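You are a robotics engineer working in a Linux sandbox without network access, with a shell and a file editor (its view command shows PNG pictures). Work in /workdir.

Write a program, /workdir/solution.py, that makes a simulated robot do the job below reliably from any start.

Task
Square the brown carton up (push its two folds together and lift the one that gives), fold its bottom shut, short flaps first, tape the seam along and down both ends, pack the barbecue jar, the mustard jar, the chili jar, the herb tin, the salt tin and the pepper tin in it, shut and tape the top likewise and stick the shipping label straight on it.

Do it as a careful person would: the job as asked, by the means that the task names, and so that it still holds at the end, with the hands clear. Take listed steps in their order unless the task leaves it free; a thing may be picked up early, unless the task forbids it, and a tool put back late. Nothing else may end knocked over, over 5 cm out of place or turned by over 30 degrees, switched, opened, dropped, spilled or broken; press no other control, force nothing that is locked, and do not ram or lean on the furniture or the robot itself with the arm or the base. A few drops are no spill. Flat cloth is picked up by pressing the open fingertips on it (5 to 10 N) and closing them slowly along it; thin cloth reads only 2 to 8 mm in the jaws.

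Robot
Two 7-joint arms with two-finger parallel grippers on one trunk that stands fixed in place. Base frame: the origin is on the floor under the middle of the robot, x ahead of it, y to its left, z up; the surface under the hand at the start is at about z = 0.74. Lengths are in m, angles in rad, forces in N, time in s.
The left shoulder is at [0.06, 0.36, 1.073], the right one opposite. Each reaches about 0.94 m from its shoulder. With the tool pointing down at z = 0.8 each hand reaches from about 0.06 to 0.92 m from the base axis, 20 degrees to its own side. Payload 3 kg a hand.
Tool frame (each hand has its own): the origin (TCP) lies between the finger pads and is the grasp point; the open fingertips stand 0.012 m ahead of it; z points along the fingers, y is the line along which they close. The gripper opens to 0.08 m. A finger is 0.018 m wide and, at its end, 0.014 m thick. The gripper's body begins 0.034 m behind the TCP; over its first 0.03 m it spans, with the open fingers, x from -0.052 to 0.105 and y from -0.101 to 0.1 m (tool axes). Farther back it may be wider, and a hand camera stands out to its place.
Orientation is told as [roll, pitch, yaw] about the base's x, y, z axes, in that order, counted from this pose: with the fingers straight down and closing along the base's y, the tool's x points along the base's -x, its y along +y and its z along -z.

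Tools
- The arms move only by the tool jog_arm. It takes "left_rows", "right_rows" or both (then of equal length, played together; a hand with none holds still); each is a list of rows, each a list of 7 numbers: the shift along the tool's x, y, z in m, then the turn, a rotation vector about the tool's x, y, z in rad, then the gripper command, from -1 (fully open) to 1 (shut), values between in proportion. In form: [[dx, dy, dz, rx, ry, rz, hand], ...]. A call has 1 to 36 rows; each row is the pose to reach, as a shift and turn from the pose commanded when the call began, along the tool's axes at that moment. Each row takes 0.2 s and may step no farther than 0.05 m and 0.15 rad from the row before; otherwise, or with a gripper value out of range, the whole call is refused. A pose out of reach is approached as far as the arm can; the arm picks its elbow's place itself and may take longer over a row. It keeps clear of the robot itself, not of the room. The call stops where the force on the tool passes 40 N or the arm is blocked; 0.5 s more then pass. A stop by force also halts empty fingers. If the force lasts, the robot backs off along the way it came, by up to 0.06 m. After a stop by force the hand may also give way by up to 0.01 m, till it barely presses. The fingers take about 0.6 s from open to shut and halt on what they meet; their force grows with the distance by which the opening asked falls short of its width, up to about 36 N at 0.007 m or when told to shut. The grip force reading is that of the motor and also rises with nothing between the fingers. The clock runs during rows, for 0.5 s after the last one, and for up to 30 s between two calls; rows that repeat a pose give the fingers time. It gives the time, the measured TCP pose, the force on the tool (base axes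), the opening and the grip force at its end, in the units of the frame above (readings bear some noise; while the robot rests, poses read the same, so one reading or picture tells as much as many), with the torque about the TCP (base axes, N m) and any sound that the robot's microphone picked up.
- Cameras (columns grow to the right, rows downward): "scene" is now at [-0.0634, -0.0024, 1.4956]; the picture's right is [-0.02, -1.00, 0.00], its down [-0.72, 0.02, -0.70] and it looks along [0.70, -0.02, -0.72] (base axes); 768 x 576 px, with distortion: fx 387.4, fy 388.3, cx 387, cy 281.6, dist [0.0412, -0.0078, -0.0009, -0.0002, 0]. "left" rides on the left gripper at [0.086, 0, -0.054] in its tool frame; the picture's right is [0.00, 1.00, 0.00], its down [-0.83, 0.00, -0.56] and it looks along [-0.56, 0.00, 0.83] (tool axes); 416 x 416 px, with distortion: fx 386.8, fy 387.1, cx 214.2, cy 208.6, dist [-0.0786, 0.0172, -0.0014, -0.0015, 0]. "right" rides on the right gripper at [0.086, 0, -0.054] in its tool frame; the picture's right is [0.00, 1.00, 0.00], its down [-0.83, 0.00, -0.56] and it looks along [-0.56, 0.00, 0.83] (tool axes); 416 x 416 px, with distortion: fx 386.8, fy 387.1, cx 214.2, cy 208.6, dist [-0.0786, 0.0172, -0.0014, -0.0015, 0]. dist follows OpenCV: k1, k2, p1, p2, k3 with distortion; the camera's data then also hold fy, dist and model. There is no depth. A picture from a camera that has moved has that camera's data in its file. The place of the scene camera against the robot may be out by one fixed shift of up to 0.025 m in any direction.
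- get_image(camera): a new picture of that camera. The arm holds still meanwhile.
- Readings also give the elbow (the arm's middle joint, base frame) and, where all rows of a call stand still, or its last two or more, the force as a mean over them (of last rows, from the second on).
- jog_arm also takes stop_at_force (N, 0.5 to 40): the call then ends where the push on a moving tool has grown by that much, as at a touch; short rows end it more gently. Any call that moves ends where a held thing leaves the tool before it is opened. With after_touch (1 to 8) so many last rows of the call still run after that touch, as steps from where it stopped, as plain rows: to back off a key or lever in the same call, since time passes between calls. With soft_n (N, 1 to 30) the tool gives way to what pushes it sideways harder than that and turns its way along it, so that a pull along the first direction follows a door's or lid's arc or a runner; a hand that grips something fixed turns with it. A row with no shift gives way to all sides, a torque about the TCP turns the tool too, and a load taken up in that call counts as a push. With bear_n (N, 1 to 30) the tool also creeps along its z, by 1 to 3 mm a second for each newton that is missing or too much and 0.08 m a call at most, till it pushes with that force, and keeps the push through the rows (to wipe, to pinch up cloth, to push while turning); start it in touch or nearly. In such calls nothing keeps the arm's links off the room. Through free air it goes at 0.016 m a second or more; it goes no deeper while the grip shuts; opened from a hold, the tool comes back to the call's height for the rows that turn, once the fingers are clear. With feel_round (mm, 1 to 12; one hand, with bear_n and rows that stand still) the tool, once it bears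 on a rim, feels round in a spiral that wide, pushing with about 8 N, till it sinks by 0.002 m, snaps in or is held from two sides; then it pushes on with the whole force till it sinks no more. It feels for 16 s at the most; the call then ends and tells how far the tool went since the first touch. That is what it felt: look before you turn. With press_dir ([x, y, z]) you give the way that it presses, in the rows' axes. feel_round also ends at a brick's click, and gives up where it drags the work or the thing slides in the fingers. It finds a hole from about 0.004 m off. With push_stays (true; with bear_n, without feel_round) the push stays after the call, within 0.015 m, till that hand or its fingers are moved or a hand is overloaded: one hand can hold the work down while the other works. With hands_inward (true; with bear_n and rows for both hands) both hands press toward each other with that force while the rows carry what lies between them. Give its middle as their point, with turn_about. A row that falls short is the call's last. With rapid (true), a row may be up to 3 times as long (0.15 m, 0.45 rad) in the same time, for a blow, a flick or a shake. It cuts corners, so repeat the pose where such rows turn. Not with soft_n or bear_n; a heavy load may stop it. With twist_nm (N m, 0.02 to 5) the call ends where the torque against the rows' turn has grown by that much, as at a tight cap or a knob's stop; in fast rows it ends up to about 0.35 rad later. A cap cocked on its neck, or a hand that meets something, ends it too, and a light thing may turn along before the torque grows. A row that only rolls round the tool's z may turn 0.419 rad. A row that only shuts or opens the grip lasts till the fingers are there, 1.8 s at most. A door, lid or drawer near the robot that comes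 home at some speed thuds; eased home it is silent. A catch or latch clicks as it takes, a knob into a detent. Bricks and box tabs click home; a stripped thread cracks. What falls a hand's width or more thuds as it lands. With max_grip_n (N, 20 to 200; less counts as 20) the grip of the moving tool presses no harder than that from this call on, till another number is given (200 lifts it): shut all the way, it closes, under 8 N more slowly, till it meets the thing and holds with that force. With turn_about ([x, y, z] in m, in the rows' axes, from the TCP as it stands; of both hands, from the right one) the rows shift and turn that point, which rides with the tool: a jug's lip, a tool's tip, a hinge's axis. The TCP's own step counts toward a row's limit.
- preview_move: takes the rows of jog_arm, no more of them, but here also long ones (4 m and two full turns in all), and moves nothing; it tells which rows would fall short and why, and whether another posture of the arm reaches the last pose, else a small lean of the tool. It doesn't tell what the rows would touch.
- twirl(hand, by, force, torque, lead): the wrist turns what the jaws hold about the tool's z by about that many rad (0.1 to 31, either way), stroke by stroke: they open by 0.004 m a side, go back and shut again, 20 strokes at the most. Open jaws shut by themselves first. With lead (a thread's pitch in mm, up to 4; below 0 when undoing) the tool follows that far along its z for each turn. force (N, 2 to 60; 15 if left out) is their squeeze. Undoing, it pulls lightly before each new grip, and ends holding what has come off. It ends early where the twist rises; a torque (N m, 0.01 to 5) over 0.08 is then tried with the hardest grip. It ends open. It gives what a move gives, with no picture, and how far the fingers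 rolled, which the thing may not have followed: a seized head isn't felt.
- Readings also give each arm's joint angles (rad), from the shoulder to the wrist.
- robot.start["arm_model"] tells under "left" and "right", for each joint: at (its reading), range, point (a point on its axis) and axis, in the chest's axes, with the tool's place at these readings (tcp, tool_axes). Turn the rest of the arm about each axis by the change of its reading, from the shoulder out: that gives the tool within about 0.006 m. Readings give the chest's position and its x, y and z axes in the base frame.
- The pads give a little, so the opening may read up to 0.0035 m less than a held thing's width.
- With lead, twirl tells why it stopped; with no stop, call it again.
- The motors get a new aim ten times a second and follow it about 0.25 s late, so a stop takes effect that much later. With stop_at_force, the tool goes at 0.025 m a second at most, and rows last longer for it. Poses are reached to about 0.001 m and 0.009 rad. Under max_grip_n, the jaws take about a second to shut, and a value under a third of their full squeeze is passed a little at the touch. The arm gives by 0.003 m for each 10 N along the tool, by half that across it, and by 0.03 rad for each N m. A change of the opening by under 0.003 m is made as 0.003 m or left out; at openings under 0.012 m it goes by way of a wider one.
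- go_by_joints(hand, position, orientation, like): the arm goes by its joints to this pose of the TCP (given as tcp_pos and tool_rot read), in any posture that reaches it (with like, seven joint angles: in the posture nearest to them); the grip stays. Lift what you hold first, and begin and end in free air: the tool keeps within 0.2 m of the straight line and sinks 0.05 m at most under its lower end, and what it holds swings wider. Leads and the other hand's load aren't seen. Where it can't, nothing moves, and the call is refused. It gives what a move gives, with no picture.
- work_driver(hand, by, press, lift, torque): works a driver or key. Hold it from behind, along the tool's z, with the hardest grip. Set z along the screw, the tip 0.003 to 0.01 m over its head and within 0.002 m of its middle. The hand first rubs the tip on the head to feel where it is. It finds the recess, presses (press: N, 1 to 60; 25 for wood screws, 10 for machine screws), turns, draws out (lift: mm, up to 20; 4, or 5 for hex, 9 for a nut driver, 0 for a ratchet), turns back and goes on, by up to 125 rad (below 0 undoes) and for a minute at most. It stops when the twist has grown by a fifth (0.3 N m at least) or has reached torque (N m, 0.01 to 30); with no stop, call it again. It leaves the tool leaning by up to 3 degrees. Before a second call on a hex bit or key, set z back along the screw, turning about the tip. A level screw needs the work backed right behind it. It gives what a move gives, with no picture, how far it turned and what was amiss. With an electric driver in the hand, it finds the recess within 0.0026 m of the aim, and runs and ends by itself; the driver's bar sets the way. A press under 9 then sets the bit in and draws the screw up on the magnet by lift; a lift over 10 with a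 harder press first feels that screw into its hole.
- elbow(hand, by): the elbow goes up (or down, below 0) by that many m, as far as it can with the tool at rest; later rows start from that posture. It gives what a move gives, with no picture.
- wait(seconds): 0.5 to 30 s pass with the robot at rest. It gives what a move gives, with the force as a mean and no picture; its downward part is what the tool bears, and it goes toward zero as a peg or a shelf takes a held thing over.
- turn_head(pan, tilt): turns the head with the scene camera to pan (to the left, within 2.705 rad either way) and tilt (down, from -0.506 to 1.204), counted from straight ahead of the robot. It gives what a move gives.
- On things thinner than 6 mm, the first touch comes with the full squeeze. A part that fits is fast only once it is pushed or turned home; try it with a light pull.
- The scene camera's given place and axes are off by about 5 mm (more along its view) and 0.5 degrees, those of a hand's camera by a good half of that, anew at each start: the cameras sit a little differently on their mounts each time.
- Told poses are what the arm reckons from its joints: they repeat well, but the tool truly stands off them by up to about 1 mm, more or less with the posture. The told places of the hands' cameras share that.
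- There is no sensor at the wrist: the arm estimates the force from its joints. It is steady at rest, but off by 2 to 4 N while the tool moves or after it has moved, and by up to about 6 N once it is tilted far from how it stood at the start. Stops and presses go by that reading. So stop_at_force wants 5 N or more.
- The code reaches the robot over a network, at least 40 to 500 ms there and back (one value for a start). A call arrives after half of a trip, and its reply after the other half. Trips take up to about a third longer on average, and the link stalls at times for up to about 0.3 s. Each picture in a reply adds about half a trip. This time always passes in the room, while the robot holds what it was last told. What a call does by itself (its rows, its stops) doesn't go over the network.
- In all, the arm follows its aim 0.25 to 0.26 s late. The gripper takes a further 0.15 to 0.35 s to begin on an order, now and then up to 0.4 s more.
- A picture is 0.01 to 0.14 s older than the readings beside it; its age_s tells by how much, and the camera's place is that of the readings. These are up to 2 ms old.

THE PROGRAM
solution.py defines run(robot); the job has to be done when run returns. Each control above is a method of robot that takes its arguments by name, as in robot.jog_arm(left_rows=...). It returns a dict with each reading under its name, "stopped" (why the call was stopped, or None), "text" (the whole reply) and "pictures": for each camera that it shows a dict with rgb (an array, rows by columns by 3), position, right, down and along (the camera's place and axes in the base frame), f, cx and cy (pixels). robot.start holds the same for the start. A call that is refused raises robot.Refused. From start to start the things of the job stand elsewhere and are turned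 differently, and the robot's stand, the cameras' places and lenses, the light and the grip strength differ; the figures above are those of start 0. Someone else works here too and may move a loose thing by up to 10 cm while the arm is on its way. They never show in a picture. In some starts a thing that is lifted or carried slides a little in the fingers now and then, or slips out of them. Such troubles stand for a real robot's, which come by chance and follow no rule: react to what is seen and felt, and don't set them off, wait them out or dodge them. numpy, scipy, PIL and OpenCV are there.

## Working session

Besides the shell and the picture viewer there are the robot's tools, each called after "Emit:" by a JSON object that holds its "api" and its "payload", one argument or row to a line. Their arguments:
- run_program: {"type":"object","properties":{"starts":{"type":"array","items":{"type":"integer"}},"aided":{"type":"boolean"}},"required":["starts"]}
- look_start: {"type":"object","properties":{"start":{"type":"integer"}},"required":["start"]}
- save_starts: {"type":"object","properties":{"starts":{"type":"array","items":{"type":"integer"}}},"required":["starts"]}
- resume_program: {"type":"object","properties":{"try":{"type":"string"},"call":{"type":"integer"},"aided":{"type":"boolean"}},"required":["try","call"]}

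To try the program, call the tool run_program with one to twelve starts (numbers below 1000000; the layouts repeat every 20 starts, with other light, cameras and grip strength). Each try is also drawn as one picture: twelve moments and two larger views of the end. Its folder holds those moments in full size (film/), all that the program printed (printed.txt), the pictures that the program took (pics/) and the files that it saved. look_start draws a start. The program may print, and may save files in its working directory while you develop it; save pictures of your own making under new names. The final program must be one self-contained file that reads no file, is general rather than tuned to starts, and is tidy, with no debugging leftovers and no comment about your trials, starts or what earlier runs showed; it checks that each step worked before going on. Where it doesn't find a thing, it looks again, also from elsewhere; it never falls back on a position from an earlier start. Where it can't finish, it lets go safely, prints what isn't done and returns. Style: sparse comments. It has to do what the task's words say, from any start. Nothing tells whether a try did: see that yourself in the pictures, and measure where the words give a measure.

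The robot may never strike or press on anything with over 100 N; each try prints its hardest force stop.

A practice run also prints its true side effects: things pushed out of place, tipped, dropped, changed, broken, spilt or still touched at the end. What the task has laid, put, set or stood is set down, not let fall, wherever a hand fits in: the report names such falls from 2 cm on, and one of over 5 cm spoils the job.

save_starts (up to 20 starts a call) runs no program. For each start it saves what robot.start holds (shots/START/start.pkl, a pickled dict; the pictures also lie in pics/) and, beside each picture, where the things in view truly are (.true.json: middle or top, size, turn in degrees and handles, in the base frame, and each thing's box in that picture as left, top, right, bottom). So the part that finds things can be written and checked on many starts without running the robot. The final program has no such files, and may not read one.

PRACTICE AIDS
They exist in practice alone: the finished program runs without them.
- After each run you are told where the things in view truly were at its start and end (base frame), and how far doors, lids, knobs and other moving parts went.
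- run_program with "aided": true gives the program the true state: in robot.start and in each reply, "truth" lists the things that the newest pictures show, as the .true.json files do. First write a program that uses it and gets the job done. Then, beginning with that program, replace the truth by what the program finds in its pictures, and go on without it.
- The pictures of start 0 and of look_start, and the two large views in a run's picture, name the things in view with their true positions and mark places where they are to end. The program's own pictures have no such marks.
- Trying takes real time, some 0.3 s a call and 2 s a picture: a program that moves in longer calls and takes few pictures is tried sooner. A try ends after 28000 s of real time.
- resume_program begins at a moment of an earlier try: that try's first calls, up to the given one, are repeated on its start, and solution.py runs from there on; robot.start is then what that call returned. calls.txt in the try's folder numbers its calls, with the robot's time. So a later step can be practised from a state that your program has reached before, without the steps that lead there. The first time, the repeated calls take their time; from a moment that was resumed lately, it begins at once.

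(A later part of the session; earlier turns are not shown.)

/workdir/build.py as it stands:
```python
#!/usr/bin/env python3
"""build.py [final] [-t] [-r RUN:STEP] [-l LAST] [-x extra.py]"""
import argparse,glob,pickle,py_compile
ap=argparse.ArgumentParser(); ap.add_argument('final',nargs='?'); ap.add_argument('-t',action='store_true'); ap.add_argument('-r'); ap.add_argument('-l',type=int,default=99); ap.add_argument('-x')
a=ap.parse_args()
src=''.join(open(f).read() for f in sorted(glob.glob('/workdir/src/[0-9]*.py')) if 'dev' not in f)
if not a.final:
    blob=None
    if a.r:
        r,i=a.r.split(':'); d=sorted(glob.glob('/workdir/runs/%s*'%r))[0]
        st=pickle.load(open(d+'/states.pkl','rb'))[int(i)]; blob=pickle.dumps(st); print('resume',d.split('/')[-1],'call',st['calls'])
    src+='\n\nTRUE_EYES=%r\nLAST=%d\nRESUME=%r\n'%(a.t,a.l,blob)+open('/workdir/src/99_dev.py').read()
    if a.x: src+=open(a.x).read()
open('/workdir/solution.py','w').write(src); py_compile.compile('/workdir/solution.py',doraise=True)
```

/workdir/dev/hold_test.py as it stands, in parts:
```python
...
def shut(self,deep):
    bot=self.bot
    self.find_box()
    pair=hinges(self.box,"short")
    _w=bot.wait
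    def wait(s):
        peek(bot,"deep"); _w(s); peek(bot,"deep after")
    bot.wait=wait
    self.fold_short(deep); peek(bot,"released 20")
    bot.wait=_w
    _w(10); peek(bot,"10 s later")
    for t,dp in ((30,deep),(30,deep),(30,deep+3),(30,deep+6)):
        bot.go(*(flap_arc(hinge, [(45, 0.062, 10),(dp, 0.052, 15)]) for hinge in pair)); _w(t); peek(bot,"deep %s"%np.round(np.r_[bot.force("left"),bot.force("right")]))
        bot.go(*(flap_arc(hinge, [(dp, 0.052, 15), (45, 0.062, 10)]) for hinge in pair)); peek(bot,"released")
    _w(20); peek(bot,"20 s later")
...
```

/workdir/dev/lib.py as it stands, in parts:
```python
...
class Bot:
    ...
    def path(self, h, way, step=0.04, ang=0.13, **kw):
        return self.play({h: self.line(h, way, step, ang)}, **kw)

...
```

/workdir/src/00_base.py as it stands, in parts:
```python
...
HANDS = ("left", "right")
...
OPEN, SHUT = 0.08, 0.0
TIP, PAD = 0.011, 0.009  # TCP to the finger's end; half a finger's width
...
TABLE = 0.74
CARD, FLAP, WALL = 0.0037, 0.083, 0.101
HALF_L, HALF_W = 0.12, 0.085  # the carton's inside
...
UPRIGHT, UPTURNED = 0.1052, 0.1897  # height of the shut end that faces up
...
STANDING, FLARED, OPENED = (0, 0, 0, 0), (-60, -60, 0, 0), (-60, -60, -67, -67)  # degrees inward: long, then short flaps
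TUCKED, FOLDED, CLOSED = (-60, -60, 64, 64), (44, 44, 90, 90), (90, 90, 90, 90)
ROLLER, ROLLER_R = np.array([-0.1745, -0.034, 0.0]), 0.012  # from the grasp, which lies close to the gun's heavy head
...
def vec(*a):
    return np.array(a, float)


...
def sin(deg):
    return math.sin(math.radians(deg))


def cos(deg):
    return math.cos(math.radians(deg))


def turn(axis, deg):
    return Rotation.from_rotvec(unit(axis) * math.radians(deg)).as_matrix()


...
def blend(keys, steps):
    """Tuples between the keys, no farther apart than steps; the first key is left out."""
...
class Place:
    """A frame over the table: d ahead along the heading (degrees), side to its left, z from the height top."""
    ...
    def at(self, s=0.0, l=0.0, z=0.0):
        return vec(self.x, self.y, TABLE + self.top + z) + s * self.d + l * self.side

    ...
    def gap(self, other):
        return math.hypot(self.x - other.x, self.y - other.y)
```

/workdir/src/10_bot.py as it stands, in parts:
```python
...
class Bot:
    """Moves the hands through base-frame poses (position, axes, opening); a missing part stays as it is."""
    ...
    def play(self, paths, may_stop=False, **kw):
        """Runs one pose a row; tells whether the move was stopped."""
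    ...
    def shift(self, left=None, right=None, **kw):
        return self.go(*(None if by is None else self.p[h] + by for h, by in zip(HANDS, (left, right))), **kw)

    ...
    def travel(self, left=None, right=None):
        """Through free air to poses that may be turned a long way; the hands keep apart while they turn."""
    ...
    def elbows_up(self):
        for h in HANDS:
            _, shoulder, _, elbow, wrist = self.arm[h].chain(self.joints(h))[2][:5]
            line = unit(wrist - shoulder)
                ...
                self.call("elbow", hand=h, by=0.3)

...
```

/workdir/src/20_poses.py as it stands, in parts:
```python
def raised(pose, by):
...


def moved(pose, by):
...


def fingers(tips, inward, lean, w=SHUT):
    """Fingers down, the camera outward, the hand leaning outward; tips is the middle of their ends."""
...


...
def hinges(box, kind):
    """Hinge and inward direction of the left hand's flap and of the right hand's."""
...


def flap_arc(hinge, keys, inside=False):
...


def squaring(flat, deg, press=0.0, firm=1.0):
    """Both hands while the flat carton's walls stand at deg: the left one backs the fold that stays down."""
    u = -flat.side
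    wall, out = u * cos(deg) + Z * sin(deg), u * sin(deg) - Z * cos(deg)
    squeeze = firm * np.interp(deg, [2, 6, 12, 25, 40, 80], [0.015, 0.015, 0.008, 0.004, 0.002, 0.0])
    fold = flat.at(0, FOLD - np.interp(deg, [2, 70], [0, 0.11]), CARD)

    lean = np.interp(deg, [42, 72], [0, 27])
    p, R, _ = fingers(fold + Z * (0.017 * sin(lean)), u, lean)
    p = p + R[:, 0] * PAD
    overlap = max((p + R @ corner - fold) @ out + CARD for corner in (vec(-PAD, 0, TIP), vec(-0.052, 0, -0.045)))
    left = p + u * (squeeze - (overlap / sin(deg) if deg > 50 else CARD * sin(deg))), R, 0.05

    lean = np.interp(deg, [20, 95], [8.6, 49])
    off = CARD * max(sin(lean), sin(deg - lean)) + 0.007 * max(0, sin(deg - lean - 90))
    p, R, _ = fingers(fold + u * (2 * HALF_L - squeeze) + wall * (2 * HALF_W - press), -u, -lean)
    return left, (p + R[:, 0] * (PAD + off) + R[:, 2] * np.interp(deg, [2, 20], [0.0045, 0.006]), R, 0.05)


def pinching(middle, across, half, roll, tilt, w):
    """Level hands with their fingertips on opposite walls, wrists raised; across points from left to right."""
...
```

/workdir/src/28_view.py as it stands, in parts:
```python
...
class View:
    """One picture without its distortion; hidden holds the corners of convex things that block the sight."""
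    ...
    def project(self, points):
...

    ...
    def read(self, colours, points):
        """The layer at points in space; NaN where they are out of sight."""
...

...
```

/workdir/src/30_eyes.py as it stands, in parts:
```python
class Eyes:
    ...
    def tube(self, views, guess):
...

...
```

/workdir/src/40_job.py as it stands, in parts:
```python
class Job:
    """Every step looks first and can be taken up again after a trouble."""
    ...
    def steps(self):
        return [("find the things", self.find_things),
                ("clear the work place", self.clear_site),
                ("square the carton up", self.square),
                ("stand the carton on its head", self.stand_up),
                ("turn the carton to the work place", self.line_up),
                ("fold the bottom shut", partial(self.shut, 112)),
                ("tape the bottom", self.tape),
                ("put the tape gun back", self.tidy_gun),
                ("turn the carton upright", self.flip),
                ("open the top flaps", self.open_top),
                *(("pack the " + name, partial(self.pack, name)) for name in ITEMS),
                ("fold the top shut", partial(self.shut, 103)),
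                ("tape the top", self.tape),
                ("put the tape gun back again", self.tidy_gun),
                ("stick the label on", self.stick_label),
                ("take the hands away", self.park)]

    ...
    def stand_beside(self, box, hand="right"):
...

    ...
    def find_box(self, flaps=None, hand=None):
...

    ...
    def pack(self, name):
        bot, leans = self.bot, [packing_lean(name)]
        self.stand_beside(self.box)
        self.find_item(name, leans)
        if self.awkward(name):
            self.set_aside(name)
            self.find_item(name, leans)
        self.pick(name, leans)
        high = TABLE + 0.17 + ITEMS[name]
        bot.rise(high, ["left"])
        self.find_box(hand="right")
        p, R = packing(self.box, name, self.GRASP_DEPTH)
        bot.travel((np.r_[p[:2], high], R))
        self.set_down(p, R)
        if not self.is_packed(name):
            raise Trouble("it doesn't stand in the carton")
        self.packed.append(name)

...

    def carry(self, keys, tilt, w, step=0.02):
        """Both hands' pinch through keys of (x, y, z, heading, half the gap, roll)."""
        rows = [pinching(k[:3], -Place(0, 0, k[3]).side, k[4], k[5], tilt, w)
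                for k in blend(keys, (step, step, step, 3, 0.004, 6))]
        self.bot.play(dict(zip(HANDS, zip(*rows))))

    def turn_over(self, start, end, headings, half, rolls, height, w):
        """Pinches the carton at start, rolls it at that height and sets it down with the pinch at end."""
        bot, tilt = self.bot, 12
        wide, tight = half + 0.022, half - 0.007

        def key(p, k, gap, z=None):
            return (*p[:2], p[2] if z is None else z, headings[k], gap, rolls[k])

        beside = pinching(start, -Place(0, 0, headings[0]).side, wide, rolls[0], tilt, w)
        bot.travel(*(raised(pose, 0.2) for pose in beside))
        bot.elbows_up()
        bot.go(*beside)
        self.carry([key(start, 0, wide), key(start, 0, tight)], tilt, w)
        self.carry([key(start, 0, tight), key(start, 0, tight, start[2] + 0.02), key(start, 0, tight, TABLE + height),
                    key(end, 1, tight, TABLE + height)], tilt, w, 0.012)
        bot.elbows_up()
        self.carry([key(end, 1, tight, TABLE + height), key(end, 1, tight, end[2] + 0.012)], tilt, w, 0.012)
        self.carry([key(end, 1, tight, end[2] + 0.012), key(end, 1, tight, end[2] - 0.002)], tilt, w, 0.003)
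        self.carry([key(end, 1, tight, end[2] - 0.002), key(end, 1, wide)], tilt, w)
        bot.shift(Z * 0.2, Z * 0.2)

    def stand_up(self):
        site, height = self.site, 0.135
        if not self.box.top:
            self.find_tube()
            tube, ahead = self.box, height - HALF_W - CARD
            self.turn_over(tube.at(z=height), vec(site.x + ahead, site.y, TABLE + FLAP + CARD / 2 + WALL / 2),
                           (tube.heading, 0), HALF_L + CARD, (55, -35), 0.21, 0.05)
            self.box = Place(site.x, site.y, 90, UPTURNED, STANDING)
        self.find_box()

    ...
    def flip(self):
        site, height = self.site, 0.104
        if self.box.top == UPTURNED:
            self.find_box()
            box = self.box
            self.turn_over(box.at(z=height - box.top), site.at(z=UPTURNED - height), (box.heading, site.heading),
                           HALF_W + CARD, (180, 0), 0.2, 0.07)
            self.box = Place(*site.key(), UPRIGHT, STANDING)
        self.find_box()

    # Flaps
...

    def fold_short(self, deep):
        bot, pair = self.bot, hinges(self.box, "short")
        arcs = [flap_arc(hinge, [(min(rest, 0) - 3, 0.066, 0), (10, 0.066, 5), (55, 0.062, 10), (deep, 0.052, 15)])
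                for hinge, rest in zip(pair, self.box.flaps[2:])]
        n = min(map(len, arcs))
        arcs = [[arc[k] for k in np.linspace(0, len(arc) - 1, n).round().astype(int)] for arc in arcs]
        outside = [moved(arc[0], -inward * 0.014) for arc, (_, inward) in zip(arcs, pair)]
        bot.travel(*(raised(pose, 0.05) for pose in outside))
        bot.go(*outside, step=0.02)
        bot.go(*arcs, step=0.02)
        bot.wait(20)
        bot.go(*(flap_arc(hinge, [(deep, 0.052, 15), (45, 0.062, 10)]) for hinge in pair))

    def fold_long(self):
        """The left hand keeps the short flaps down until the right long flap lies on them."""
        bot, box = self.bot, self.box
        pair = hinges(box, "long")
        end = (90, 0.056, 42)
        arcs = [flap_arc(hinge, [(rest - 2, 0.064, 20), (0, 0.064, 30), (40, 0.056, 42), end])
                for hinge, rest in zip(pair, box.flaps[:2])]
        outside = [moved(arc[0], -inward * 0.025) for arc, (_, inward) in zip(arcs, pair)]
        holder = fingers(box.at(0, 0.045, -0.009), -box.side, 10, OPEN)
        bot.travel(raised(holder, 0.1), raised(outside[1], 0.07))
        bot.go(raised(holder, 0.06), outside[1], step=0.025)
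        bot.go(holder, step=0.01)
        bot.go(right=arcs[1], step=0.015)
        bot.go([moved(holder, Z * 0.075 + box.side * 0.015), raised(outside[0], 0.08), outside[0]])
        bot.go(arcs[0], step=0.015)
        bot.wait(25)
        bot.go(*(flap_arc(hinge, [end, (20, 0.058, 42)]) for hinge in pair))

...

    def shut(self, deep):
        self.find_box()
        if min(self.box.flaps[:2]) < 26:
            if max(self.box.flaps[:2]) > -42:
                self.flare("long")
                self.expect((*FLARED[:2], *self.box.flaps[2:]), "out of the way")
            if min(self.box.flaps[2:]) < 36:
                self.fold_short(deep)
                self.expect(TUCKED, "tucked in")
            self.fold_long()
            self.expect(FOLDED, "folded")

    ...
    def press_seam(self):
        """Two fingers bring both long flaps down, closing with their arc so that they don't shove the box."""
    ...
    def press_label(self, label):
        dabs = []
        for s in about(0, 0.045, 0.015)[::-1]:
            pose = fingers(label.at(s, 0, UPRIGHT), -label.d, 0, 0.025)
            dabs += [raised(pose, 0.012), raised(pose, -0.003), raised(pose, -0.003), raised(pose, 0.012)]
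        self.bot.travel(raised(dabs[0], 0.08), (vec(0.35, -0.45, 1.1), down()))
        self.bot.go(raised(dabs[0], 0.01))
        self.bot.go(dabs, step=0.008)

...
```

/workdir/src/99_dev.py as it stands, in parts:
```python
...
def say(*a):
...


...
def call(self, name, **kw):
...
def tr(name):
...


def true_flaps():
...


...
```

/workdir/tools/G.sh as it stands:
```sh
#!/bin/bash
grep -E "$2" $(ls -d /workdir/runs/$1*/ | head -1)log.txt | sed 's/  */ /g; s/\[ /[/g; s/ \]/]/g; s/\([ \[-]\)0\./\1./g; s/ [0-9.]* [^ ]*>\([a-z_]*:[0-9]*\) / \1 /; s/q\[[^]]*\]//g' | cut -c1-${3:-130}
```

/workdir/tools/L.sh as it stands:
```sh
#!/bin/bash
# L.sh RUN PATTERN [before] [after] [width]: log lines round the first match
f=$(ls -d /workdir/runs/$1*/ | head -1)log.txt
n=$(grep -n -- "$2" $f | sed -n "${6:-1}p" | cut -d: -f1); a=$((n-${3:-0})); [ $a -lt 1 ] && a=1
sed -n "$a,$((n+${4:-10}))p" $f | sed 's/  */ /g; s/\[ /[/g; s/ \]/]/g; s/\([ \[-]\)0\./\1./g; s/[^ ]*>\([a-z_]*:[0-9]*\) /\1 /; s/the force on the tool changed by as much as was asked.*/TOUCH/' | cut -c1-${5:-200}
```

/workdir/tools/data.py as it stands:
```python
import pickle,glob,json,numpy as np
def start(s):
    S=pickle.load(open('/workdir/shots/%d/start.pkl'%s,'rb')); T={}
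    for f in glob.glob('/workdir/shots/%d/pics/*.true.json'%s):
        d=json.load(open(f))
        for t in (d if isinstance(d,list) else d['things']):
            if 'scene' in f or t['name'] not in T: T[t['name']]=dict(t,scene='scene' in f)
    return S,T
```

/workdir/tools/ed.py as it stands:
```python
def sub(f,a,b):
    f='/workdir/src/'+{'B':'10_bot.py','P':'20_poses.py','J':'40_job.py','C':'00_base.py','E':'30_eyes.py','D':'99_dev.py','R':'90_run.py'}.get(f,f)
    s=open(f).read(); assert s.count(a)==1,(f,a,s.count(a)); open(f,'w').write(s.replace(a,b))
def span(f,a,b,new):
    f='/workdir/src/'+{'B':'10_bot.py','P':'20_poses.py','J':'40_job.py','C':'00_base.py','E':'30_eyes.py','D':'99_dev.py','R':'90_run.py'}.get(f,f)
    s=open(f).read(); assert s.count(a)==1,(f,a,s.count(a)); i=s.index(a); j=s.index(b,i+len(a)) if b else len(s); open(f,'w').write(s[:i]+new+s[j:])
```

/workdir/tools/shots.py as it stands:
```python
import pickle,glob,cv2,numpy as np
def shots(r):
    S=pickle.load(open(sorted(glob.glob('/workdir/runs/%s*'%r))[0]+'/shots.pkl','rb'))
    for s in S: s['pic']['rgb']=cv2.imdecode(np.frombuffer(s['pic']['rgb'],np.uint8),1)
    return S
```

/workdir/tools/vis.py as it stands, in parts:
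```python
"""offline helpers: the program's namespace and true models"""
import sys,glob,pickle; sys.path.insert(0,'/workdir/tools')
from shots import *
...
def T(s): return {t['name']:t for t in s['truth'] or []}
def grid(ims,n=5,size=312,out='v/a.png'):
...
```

```bash
cd /workdir && tools/L.sh 066_start9 "=== 19" 0 70 200 | grep -v "stand_over\|stand_beside" | tail -42
```

```text
 613 1121.9 lay_label:1487 | l [.593 .217 .959] F[0 1 -2] w0.0000 q[.3 .2 -.1 2. .2 1.1 -2.5]
 614 1123.3 lay_label:1487 | l [.593 .217 .959] F[0 0 -2] w0.0000 q[. .2 .2 2. .2 1.1 -2.4]
 615 1125.1 lay_label:1487 | l [.593 .018 .959] F[0 2 -1] w0.0000 q[.2 .5 .3 1.8 .1 1.1 -2.1]
 616 1126.5 lay_label:1488 | r [.53 -.083 .967] F[-1 -4 1] w0.0004 q[.8 .1 -.1 2.5 .7 -. .9]
 617 1130.1 lay_label:1489 | r [.486 -.112 .891] F[1 -1 -2] w0.0004 q[.9 .2 -.2 2.3 2.4 -. -.8]
 618 1132.9 lay_label:1490 | l [.554 -.068 .874] F[0 1 0] w0.0000 q[-.1 .9 .9 1.7 -.5 1. -1.6]
 619 1134.4 lay_label:1491 | l [.554 -.068 .859] F[-2 2 1] w0.0000 q[-.1 .9 .9 1.7 -.5 1. -1.6]
 620 1136.0 lay_label:1492 | l [.554 -.068 .859] F[-5 4 11] w0.0000 q[-.1 .9 .9 1.7 -.5 1. -1.6]
 621 1137.6 lay_label:1493 | r [.485 -.112 .891] F[-1 -3 0] w0.0122 q[.9 .2 -.2 2.3 2.4 -. -.8]
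 622 1140.1 lay_label:1495 | r [.464 -.126 .891] F[0 -3 0] w0.0122 q[.9 .1 -.3 2.4 2.5 . -.9]
 623 1141.7 lay_label:1496 | r [.494 -.227 .991] F[-2 -1 -1] w0.0122 q[.5 -.3 -.1 2.8 1. .1 .5]
 624 1143.2 lay_label:1497 | r [.494 -.367 .992] F[0 -3 -1] w0.0122 q[.3 -.4 -.3 2.8 .9 .3 .2]
 625 1145.9 lay_label:1497 | r [.35 -.45 1.101] F[-1 -1 0] w0.0122 q[-.1 -.8 -.2 2.7 -.1 1.3 -.2]
 626 1147.5 lay_label:1497 | r [.35 -.45 1.1] F[0 -1 -1] w0.0122 q[-.5 -.8 .2 2.7 .2 1.3 -.5]
 627 1148.6 lay_label:1497 | r [.35 -.45 1.1] F[-1 0 0] w0.0122 q[-.5 -.8 .2 2.7 .2 1.3 -.4]
 628 1149.6 lay_label:1498 | l [.554 -.067 .868] F[0 2 -2] w0.0000 q[-.1 .9 .9 1.7 -.5 1. -1.6]
 629 1151.3 press_label:1511 | l [.551 -.069 .943] F[-1 1 -1] w0.0248 q[-.1 .7 .9 1.8 -.6 1. -1.5] | r [.35 -.45 1.1] F[0 -1 0] w0.0122 q[-.5 -.8 .2 2.7 .2 1.3 -.4]
 630 1152.8 press_label:1511 | l [.551 -.069 .948] F[-1 0 -2] w0.0248 q[.2 .5 .6 1.8 -.3 1. -1.6]
 631 1154.3 press_label:1511 | l [.551 -.069 .948] F[0 0 -2] w0.0248 q[.5 .5 .2 1.8 -.1 .9 -1.8]
 632 1155.2 press_label:1511 | l [.551 -.069 .949] F[0 0 -2] w0.0248 q[.5 .4 .2 1.8 -.1 .9 -1.8] | r [.35 -.45 1.1] F[0 -1 -2] w0.0122 q[-.5 -.8 .2 2.7 .2 1.3 -.4]
 633 1156.4 press_label:1512 | l [.551 -.07 .879] F[0 1 -1] w0.0248 q[.5 .6 .2 1.8 -.2 .8 -1.7]
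 634 1159.5 press_label:1513 | l [.539 -.079 .857] F[-2 1 -1] w0.0248 q[.5 .6 .2 1.8 -.2 .7 -1.7] >> stopped in row 12 (left hand): the force on the tool passed its limit at 40 N (the readings are fro
!! stick the label on: a move fell short (stopped in row 12 (left hand): the force on the tool passed its limit at 40 N (the readings are from after the stop); the commanded pose is now the measured o
 635 1161.1 let_go:907 | l [.539 -.079 .857] F[-2 1 -2] w0.0450 q[.5 .6 .2 1.8 -.2 .7 -1.7] | r [.35 -.45 1.1] F[-1 0 0] w0.0324 q[-.5 -.8 .2 2.7 .2 1.3 -.4]
 636 1162.4 let_go:908 | l [.538 -.078 .917] F[-1 0 -1] w0.0450 q[.5 .5 .2 1.8 -.1 .9 -1.7] | r [.35 -.45 1.16] F[0 -1 -1] w0.0324 q[-.5 -.8 .2 2.6 .1 1.4 -.4]
 637 1164.0 let_go:909 | l [.539 -.079 1.04] F[-1 1 -3] w0.0450 q[.5 .3 .3 1.7 -.1 1.1 -1.8]
 see box [.492 -.061 33.178] S0.85 .85 err 2 mm .2 deg [91. 91. 90. 90.] | bw=92.3 lw=87.7 rw=87.7
 see label [.519 -.092 32.918] S0.84 .84 err 1 mm -.1 deg 
 644 1171.3 press_label:1511 | l [.401 .09 1.062] F[1 0 -2] w0.0799 q[.4 -.3 .2 2.4 .1 1. -.4] | r [.582 -.211 1.061] F[-1 0 -2] w0.0799 q[-. -. .3 2.1 . 1. -1.9]
 645 1175.4 press_label:1511 | l [.551 -.07 .948] F[0 0 -2] w0.0248 q[.5 .5 .3 1.8 -.1 .9 -1.8] | r [.349 -.45 1.098] F[-1 0 -1] w0.0799 q[-.5 -.8 .2 2.7 .2 1.3 -.4]
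 646 1176.3 press_label:1511 | l [.551 -.07 .948] F[0 0 -1] w0.0248 q[.5 .5 .3 1.8 -.1 .9 -1.8] | r [.351 -.45 1.1] F[0 -1 -1] w0.0799 q[-.5 -.8 .2 2.7 .2 1.3 -.4]
 647 1177.5 press_label:1512 | l [.551 -.07 .879] F[0 0 -2] w0.0248 q[.5 .6 .2 1.8 -.2 .8 -1.7]
 648 1185.4 press_label:1513 | l [.496 -.107 .868] F[0 2 -2] w0.0248 q[.6 .6 .3 1.9 -.2 .7 -1.6]
 649 1188.7 press_label:1513 | l [.476 -.119 .868] F[0 0 -2] w0.0248 q[.6 .5 .3 1.9 -.2 .7 -1.6]
 see box [.492 -.061 33.165] S0.90 .90 err 3 mm .2 deg [91. 91. 90. 90.] | bw=92.3 lw=87.7 rw=87.7
 see label [.519 -.092 32.988] S0.84 .84 err 0 mm -.0 deg 
=== 20 take the hands away (after call 656)
 657 1197.5 park:917 | l [.401 .088 1.061] F[-1 -1 -2] w0.0799 q[.4 -.3 .2 2.4 .1 1. -.4] | r [.582 -.211 1.062] F[-1 0 0] w0.0799 q[-. -. .3 2.1 -. 1. -1.9]
 658 1201.5 park:917 | l [.301 .5 1.13] F[-1 1 -1] w0.0799 q[-.2 -1. -.3 2.7 -.2 1.4 -.3] | r [.299 -.501 1.131] F[0 0 -1] w0.0799 q[-.6 -.9 .1 2.7 .1 1.4 -.6]
 659 1203.6 park:917 | l [.3 .5 1.13] F[-2 0 -1] w0.0799 q[-.8 -.9 .2 2.7 .2 1.4 -.7]
 660 1204.6 park:917 | l [.3 .5 1.13] F[-2 0 -1] w0.0799 q[-.8 -.9 .2 2.7 .2 1.4 -.7] | r [.3 -.5 1.13] F[0 0 0] w0.0799 q[-.6 -.9 .1 2.7 .1 1.4 -.6]
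!! END take the hands away
```

```bash
cd /workdir
python3 - <<'E'
import sys; sys.path.insert(0,'/workdir/tools')
from ed import *
sub('P','''def squaring(''','''def holding(box):
    """The left hand, rolled to lay a finger on the near short flap and the end of its body on the far one."""
    R = fingers(box.at(), -box.side, 10)[1] @ turn(X, 22)
    return box.at(-0.055, 0.049, -0.007) - R @ (PAD, -0.015, TIP), R, 0.03


def squaring(''')
sub('J','''        holder = fingers(box.at(0, 0.045, -0.009), -box.side, 10, OPEN)
''','''        holder = holding(box)
''')
sub('J','''bot.go(raised(holder, 0.06), outside[1], step=0.025)
        bot.go(holder, step=0.01)''','''bot.go(raised(holder, 0.065), outside[1], step=0.025)
        bot.go(holder, step=0.008)''')
sub('J','''            dabs += [raised(pose, 0.012), raised(pose, -0.003), raised(pose, -0.003), raised(pose, 0.012)]''',
'''            dabs += [raised(pose, z) for z in (0.008, -0.003, -0.003, 0.008)]''')
sub('J','''self.bot.go(dabs, step=0.008)''','''self.bot.go(dabs, step=0.004)''')
sub('J','''partial(self.shut, 112)''','''self.shut''')
sub('J','''partial(self.shut, 103)''','''self.shut''')
sub('J','''def shut(self, deep):''','''def shut(self):''')
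sub('J','''self.fold_short(deep)''','''self.fold_short()''')
sub('J','''    def fold_short(self, deep):
        bot, pair = self.bot, hinges(self.box, "short")
''','''    def fold_short(self):
        bot, pair, end = self.bot, hinges(self.box, "short"), (104, 0.052, 15)
''')
sub('J','''(55, 0.062, 10), (deep, 0.052, 15)])''','''(55, 0.062, 10), end])''')
sub('J','''        bot.wait(20)
        bot.go(*(flap_arc(hinge, [(deep, 0.052, 15), (45, 0.062, 10)]) for hinge in pair))''','''        bot.wait(10)
        bot.go(*(flap_arc(hinge, [end, (42, 0.062, 10)]) for hinge in pair))''')
sub('C','''(-60, -60, 64, 64)''','''(-60, -60, 55, 55)''')
span('J','''    def turn_over(''','''    def stand_up(''','''    def move_box(self, start, end, headings, half, rolls=(0, 0), height=None, w=0.07):
        """Pinches the carton at start and leaves it with the pinch at end; it is rolled at that height or, with none, slid."""
        bot, tilt = self.bot, 12
        wide, tight = half + 0.022, half - 0.007

        def key(k, gap, up=0.0, z=None):
            p = (start, end)[k]
            return (*p[:2], p[2] + up if z is None else TABLE + z, headings[k], gap, rolls[k])

        def carry(step, *keys):
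            rows = [pinching(k[:3], -Place(0, 0, k[3]).side, k[4], k[5], tilt, w) for k in blend(keys, (step, step, step, 3, 0.004, 6))]
            bot.play(dict(zip(HANDS, zip(*rows))))

        beside = pinching(start, -Place(0, 0, headings[0]).side, wide, rolls[0], tilt, w)
        bot.travel(*(raised(pose, 0.2) for pose in beside))
        bot.elbows_up()
        bot.go(*beside)
        carry(0.02, key(0, wide), key(0, tight))
        if height:
            carry(0.012, key(0, tight), key(0, tight, 0.02), key(0, tight, z=height), key(1, tight, z=height))
            bot.elbows_up()
            carry(0.012, key(1, tight, z=height), key(1, tight, 0.012))
            carry(0.003, key(1, tight, 0.012), key(1, tight, -0.002))
        else:
            carry(0.008, key(0, tight), key(1, tight))
        carry(0.02, key(1, tight, -0.002), key(1, wide))
        bot.shift(Z * 0.2, Z * 0.2)

''')
span('J','''    def carry(self, keys''','''    def move_box(''','')
sub('J','''            self.turn_over(tube.at(z=height), vec(site.x + ahead, site.y, TABLE + FLAP + CARD / 2 + WALL / 2),
                           (tube.heading, 0), HALF_L + CARD, (55, -35), 0.21, 0.05)''','''            self.move_box(tube.at(z=height), vec(site.x + ahead, site.y, TABLE + FLAP + CARD / 2 + WALL / 2),
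                          (tube.heading, 0), HALF_L + CARD, (55, -35), 0.21, 0.05)''')
sub('J','''            self.turn_over(box.at(z=height - box.top), site.at(z=UPTURNED - height), (box.heading, site.heading),
                           HALF_W + CARD, (180, 0), 0.2, 0.07)
            self.box = Place(*site.key(), UPRIGHT, STANDING)
        self.find_box()
''','''            self.move_box(box.at(z=height - box.top), site.at(z=UPTURNED - height), (box.heading, site.heading),
                          HALF_W + CARD, (180, 0), 0.2)
            self.box = Place(*site.key(), UPRIGHT, STANDING)
        self.find_box()

    def reseat(self):
        """Slides a carton that has been pushed away back to the work place."""
        box, site = self.box, self.site
        if box.gap(site) > 0.018 or abs(box.heading - site.heading) > 5:
            self.move_box(box.at(z=-0.025), site.at(z=box.top - 0.025), (box.heading, site.heading), HALF_W + CARD)
            self.box = Place(*site.key(), box.top, box.flaps)
            self.find_box()
''')
sub('J','''            return
        self.stand_beside(self.box)
        self.press_seam()''','''            return
        self.reseat()
        self.stand_beside(self.box)
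        self.press_seam()''')
E
cat > dev/fold_watch.py <<'E'

def peek(bot,tag):
    bot.call("get_image",camera="scene"); f=true_flaps(); a,b=tr("brown carton left top flap"),tr("brown carton right top flap")
    bot.call("get_image",camera="left"); say("   PEEK",tag,np.add(a["pivot"],b["pivot"])/2,f,'|',true_flaps())
_go=Bot.go
def go(self,left=None,right=None,**kw):
    names=[f.name for f in traceback.extract_stack()]
    if names[-2]=="fold_long" and kw.get("step")==0.008:
        peek(self,"before")
    if names[-2]=="fold_long" and kw.get("step")==0.015 and right is not None:
        peek(self,"held")
        _go(self,left,right,**kw); peek(self,"done")
        return
    return _go(self,left,right,**kw)
Bot.go=go
_reseat=Job.reseat
def reseat(self):
    s=self.site; self.site=Place(s.x-0.04,s.y+0.04,s.heading-12); _reseat(self); self.site=s; _reseat(self)
Job.reseat=reseat
E
./build.py -r 066_start17:16 -x dev/fold_watch.py
```

```text
resume 066_start17 call 471
```

Emit:
{"api": "resume_program", "payload": {
  "try": "068_start17",
  "call": 471,
  "aided": true
}}

```text
start 17: the program ran to its end; ended at 1179 s after 207 calls; force stops 0; side effects: none; picture: runs/069_start17/film.png
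truly, at the start (base frame, m): brown carton middle [0.473, 0.074, 0.742], turned -98.0 degrees; barbecue jar middle [0.317, 0.351, 0.777], turned 178.0 degrees; brown carton inside top [0.429, 0.08, 0.828], turned -98.0 degrees; mustard jar middle [0.712, 0.281, 0.777], turned 137.0 degrees; chili jar middle [0.403, 0.285, 0.777], turned -18.0 degrees; herb tin middle [0.479, 0.374, 0.769], turned 121.0 degrees; salt tin middle [0.589, 0.377, 0.769], turned 112.0 degrees; pepper tin middle [0.516, 0.26, 0.769], turned -6.0 degrees; shipping label middle [0.524, -0.514, 0.815], turned -52.0 degrees; brown carton back bottom flap middle [0.357, -0.082, 0.752], turned to 0.0 degrees (shut 90.0, open 0.0); brown carton back wall middle [0.45, -0.094, 0.752], turned to 178.0 degrees (shut 90.0, open 0.0); brown carton back top flap middle [0.543, -0.107, 0.752], turned to 0.0 degrees (shut 90.0, open 0.0); brown carton front bottom flap middle [0.38, 0.087, 0.742], turned to 0.0 degrees (shut 90.0, open 0.0); brown carton left bottom flap middle [0.389, 0.121, 0.749], turned to 0.0 degrees (shut 90.0, open 0.0); brown carton left wall middle [0.478, 0.109, 0.749], turned to 2.0 degrees (shut 90.0, open 0.0); brown carton front top flap middle [0.566, 0.061, 0.742], turned to 0.0 degrees (shut 90.0, open 0.0)
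truly, at the end (base frame, m): brown carton middle [0.455, 0.06, 0.792], turned 32.0 degrees; shipping label middle [0.533, -0.042, 0.845], turned -59.0 degrees; label feeder middle [0.545, -0.498, 0.777], turned -52.0 degrees
truly, parts that move: brown carton back bottom flap turns from 90 (shut) to 0 (open) degrees: 0 at the start, 0 to 90 on the way, 90 at the end; brown carton back wall turns from 90 (shut) to 0 (open) degrees: 178 at the start, 92 to 178 on the way, 92.1 at the end; brown carton back top flap turns from 90 (shut) to 0 (open) degrees: 0 at the start, -59.3 to 90.3 on the way, 90.2 at the end; brown carton front bottom flap turns from 90 (shut) to 0 (open) degrees: 0 at the start, 0 to 90 on the way, 90 at the end; brown carton left bottom flap turns from 90 (shut) to 0 (open) degrees: 0 at the start, 0 to 89.7 on the way, 89.7 at the end; brown carton left wall turns from 90 (shut) to 0 (open) degrees: 2 at the start, 2 to 88 on the way, 87.9 at the end; brown carton front top flap turns from 90 (shut) to 0 (open) degrees: 0 at the start, -65.1 to 90.3 on the way, 90.2 at the end; brown carton right top flap turns from 90 (shut) to 0 (open) degrees: -65.8 at the start, -65.8 to 104.1 on the way, 89.9 at the end
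END take the hands away
```

```bash
cd /workdir && tools/G.sh 069_start17 "PEEK|see box|fold_long|move_box|!!|taped|press_label" 170 | cut -c1-170 | head -70; tools/G.sh 069_start17 "heard" 400 | grep -o "rip\|snap" | sort | uniq -c
```

```text
 see box [.508 -.007 30.457] S0.93 .93 err 5 mm -.5 deg BAD [-60. -59. -63. -66.] | btf=-59.3 bw=92.3 ftf=-60.3 ltf=-66.5 rtf=-65.8 rw=87.7
 see box [.51 -.007 30.449] S0.87 .87 err 4 mm -.6 deg [-60. -59. 60. 53.] | btf=-59.3 bw=92.3 ftf=-60.3 ltf=52 rtf=55.9 rw=87.7
 490 fold_long:1311 | l [.425 .142 1.061] F[-1 0 0] w0.0801  | r [.591 -.158 1.061] F[1 1 -2] w0.0801 
 491 fold_long:1311 | l [.456 .069 .944] F[-1 0 0] w0.0297  | r [.606 -.23 .938] F[1 0 -1] w0.0000 
 492 fold_long:1311 | l [.458 .011 .944] F[-1 2 0] w0.0297  | r [.606 -.172 .937] F[1 0 -2] w0.0000 
 493 fold_long:1312 | l [.457 .011 .909] F[-1 1 1] w0.0297  | r [.606 -.172 .867] F[1 0 1] w0.0000 
 PEEK before [.508 -.008 .839] btf=-59.3 bw=92.3 ftf=-60.3 ltf=52 lw=87.7 rtf=55.9 | btf=-59.3 bw=92.3 ftf=-60.3 ltf=52 lw=87.7 rtf=55.9
 496 fold_long:1313 | l [.46 .011 .847] F[2 4 8] w0.0288 
 PEEK held [.496 -.014 .839] btf=-59.3 bw=92.3 ftf=-64.1 lw=87.7 rtf=86.9 | btf=-59.3 bw=92.3 ftf=-64.1 lw=87.7 rtf=86.9
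 499 fold_long:1314 | r [.53 -.04 .861] F[2 -5 6] w0.0000 
 PEEK done [.496 -.015 .839] bw=92 ftf=-65.1 | bw=92 ftf=-65.1
 502 fold_long:1315 | l [.413 .159 .866] F[1 1 -1] w0.0000 
 503 fold_long:1316 | l [.491 .027 .862] F[-2 5 6] w0.0000 
 504 fold_long:1317 | l [.491 .026 .861] F[0 5 5] w0.0000  | r [.529 -.039 .86] F[2 0 5] w0.0000 
 505 fold_long:1318 | l [.47 .063 .907] F[0 1 -2] w0.0000  | r [.55 -.077 .906] F[1 2 1] w0.0000 
 see box [.497 -.014 32.026] S0.84 .84 [43. 45. 90. 90.] | btf=44.5 bw=92 ftf=43 lw=88 rw=88
 see box [.497 -.014 32.115] S0.83 .83 [43. 45. 90. 90.] | btf=44.5 bw=92 ftf=43 lw=88 rw=88
 518 move_box:1218 | l [.41 .136 1.061] F[-1 1 0] w0.0801  | r [.584 -.164 1.062] F[1 0 -1] w0.0798 
 519 move_box:1218 | l [.432 .136 1.023] F[1 3 -2] w0.0700  | r [.563 -.164 1.023] F[1 2 1] w0.0700 
 520 move_box:1218 | l [.431 .09 1.022] F[1 3 -2] w0.0700  | r [.562 -.118 1.023] F[2 0 1] w0.0700 
 521 move_box:1220 | l [.432 .089 .823] F[1 2 -1] w0.0700  | r [.564 -.119 .823] F[2 1 1] w0.0700 
 522 move_box:1221 | l [.443 .071 .823] F[-10 19 4] w0.0700  | r [.553 -.102 .822] F[11 -10 0] w0.0700 
 523 move_box:1228 | l [.431 .124 .823] F[-3 14 2] w0.0703  | r [.503 -.068 .823] F[6 -15 1] w0.0700 
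 524 move_box:1229 | l [.423 .145 .823] F[1 1 -1] w0.0700  | r [.509 -.087 .822] F[2 2 2] w0.0700 
 525 move_box:1230 | l [.423 .145 1.022] F[1 2 -2] w0.0700  | r [.507 -.086 1.022] F[1 2 0] w0.0700 
 see box [.467 .028 19.858] S0.90 .90 [43. 45. 90. 90.] | btf=44.4 bw=92 ftf=42.8 lw=88 rw=88
 531 move_box:1218 | l [.425 .178 1.021] F[0 2 -1] w0.0700  | r [.509 -.123 1.022] F[3 1 3] w0.0700 
 532 move_box:1218 | l [.425 .178 1.023] F[0 2 -2] w0.0700 
 533 move_box:1218 | l [.425 .143 1.022] F[2 3 -2] w0.0700  | r [.509 -.088 1.022] F[3 0 1] w0.0700 
 534 move_box:1220 | l [.424 .143 .822] F[0 2 -1] w0.0700  | r [.509 -.088 .823] F[3 2 2] w0.0700 
 535 move_box:1221 | l [.432 .123 .823] F[-6 20 1] w0.0700  | r [.502 -.069 .823] F[6 -15 3] w0.0700 
 536 move_box:1228 | l [.45 .076 .822] F[-8 19 2] w0.0700  | r [.559 -.097 .823] F[10 -10 0] w0.0700 
 537 move_box:1229 | l [.44 .093 .823] F[2 2 -3] w0.0700  | r [.57 -.114 .822] F[2 1 2] w0.0700 
 538 move_box:1230 | l [.44 .094 1.022] F[1 3 -3] w0.0700  | r [.571 -.115 1.021] F[3 1 2] w0.0700 
 see box [.506 -.011 32.181] S0.83 .83 [43. 45. 90. 90.] | btf=44.3 bw=92 ftf=42.8 lw=88 rw=88
 see box [.506 -.008 32.4] S0.82 .82 [90. 90. 90. 90.] | bw=92 lw=88 rw=88
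 see box [.506 -.011 31.772] S0.84 .84 [90. 90. 90. 90.] | bw=92 lw=88 rw=88
 610 is_taped:1441 | l [.417 .142 1.061] F[0 1 -1] w0.0801  | r [.594 -.159 1.061] F[0 0 -1] w0.0798 
 611 is_taped:1441 | l [.676 .139 .975] F[0 1 1] w0.0801  | r [.336 -.16 .976] F[0 0 0] w0.0798 
 612 is_taped:1441 | l [.675 .14 .975] F[-1 0 -2] w0.0801 
 613 is_taped:1441 | l [.676 .14 .975] F[-1 2 0] w0.0801 
 614 is_taped:1441 | l [.675 .139 .976] F[0 2 -2] w0.0801 
 615 is_taped:1441 | l [.676 .095 .975] F[-1 2 0] w0.0801  | r [.336 -.115 .976] F[0 0 -1] w0.0798 
 see taped 1.00
 see taped 1.00
 see taped 1.00
 see taped 1.00
 see box [.506 -.011 31.877] S0.85 .85 [90. 89. 90. 90.] | bw=92 lw=88 rw=88
 see box [.507 -.012 31.997] S0.80 .80 [90. 89. 90. 90.] | bw=92 lw=88 rw=88
 659 press_label:1517 | l [.566 -.022 .941] F[0 1 -1] w0.0249  | r [.35 -.45 1.099] F[0 0 -2] w0.0123 
 660 press_label:1517 | l [.566 -.021 .943] F[-1 1 -1] w0.0249  | r [.35 -.45 1.1] F[1 1 -2] w0.0123 
 661 press_label:1518 | l [.567 -.021 .874] F[0 1 0] w0.0249 
 662 press_label:1519 | l [.528 -.046 .864] F[1 2 -1] w0.0249 
 663 press_label:1519 | l [.49 -.07 .857] F[-3 2 10] w0.0255 
 664 press_label:1519 | l [.49 -.07 .864] F[0 2 -1] w0.0249 
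 see box [.506 -.01 32.06] S0.79 .79 [90. 89. 90. 90.] | bw=92.1 lw=87.9 rw=87.9
!! END take the hands away
     13 rip
      2 snap
```

```bash
cd /workdir && cat > tools/peek.py <<'E'
import sys; sys.path.insert(0,'/workdir/tools')
from vis import *
S=shots(sys.argv[1]); ims=[]
for k in [i for i,s in enumerate(S) if s['cam']=='scene'][int(sys.argv[2]):int(sys.argv[3])]:
    t=T(S[k])["brown carton left top flap"]
    u=View(S[k]['pic'],np.ones(3)*200,np.zeros(3)).project(vec(*t['pivot'])+vec(.1,.06,.02)).astype(int)
    ims+=[cv2.resize(S[k]['pic']['rgb'][u[1]-90:u[1]+90,u[0]-90:u[0]+90],(416,416),interpolation=cv2.INTER_CUBIC),S[k+1]['pic']['rgb']]
grid(ims,4,380)
E
python3 tools/peek.py 069_start17 0 2
```

```text
(no output)
```

View /workdir/v/a.png

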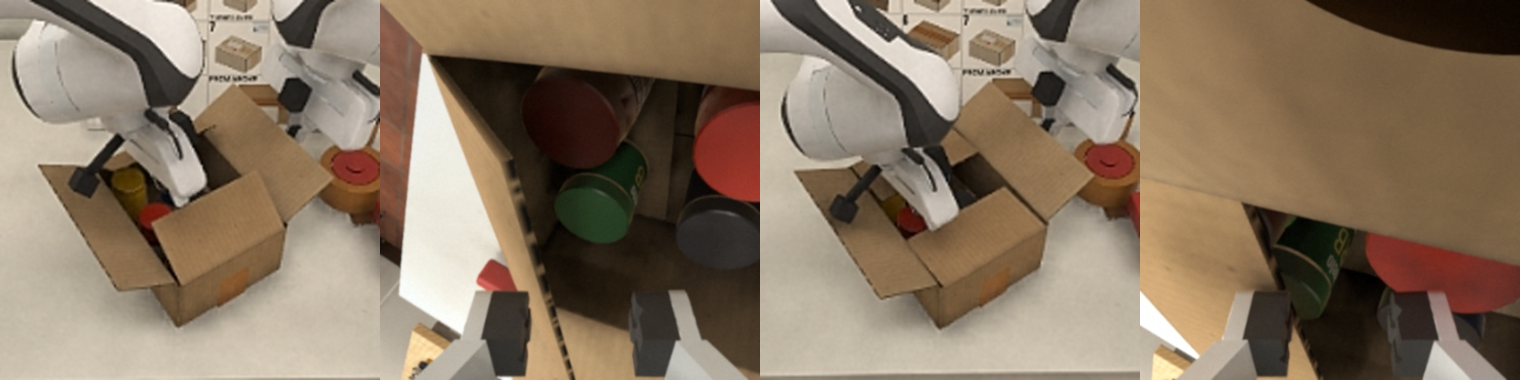

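```bash
cd /workdir && python3 - <<'E'
import sys; sys.path.insert(0,'/workdir/tools')
from ed import *
span('P','def holding(box)','def squaring(','''def holding(box, deg):
    """The left hand, rolled to lay a finger on the near short flap and the end of its body on the far one.

    The finger follows the flap's arc by closing, so that it doesn't shove the box."""
    s, z = 0.072 * sin(deg) - HALF_L - CARD / 2, 0.072 * cos(deg) - 0.0045
    span = 0.07 - s
    roll = math.degrees(math.asin(0.048 / span))
    half = span * cos(roll) - 0.099
    R = fingers(box.at(), -box.side, 10)[1] @ turn(X, roll)
    return box.at(s, 0.049, z) - R @ (PAD, -half, TIP), R, 2 * half


''')
sub('J','''        holder = holding(box)
        bot.travel(raised(holder, 0.1), raised(outside[1], 0.07))
        bot.go(raised(holder, 0.065), outside[1], step=0.025)
        bot.go(holder, step=0.008)
''','''        holder = [holding(box, deg) for deg in np.linspace(50, 93, 12)]
        bot.travel(raised(holder[0], 0.06), raised(outside[1], 0.07))
        bot.go(raised(holder[0], 0.015), outside[1], step=0.025)
        bot.go(holder, step=0.008)
''')
sub('J','''moved(holder, Z * 0.075''','''moved(holder[-1], Z * 0.075''')
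E
python3 - <<'E'
s=open('/workdir/dev/fold_watch.py').read()
open('/workdir/dev/fold_watch.py','w').write(s[:s.index('_reseat=')])
E
./build.py -x dev/fold_watch.py
```

```text
(no output)
```

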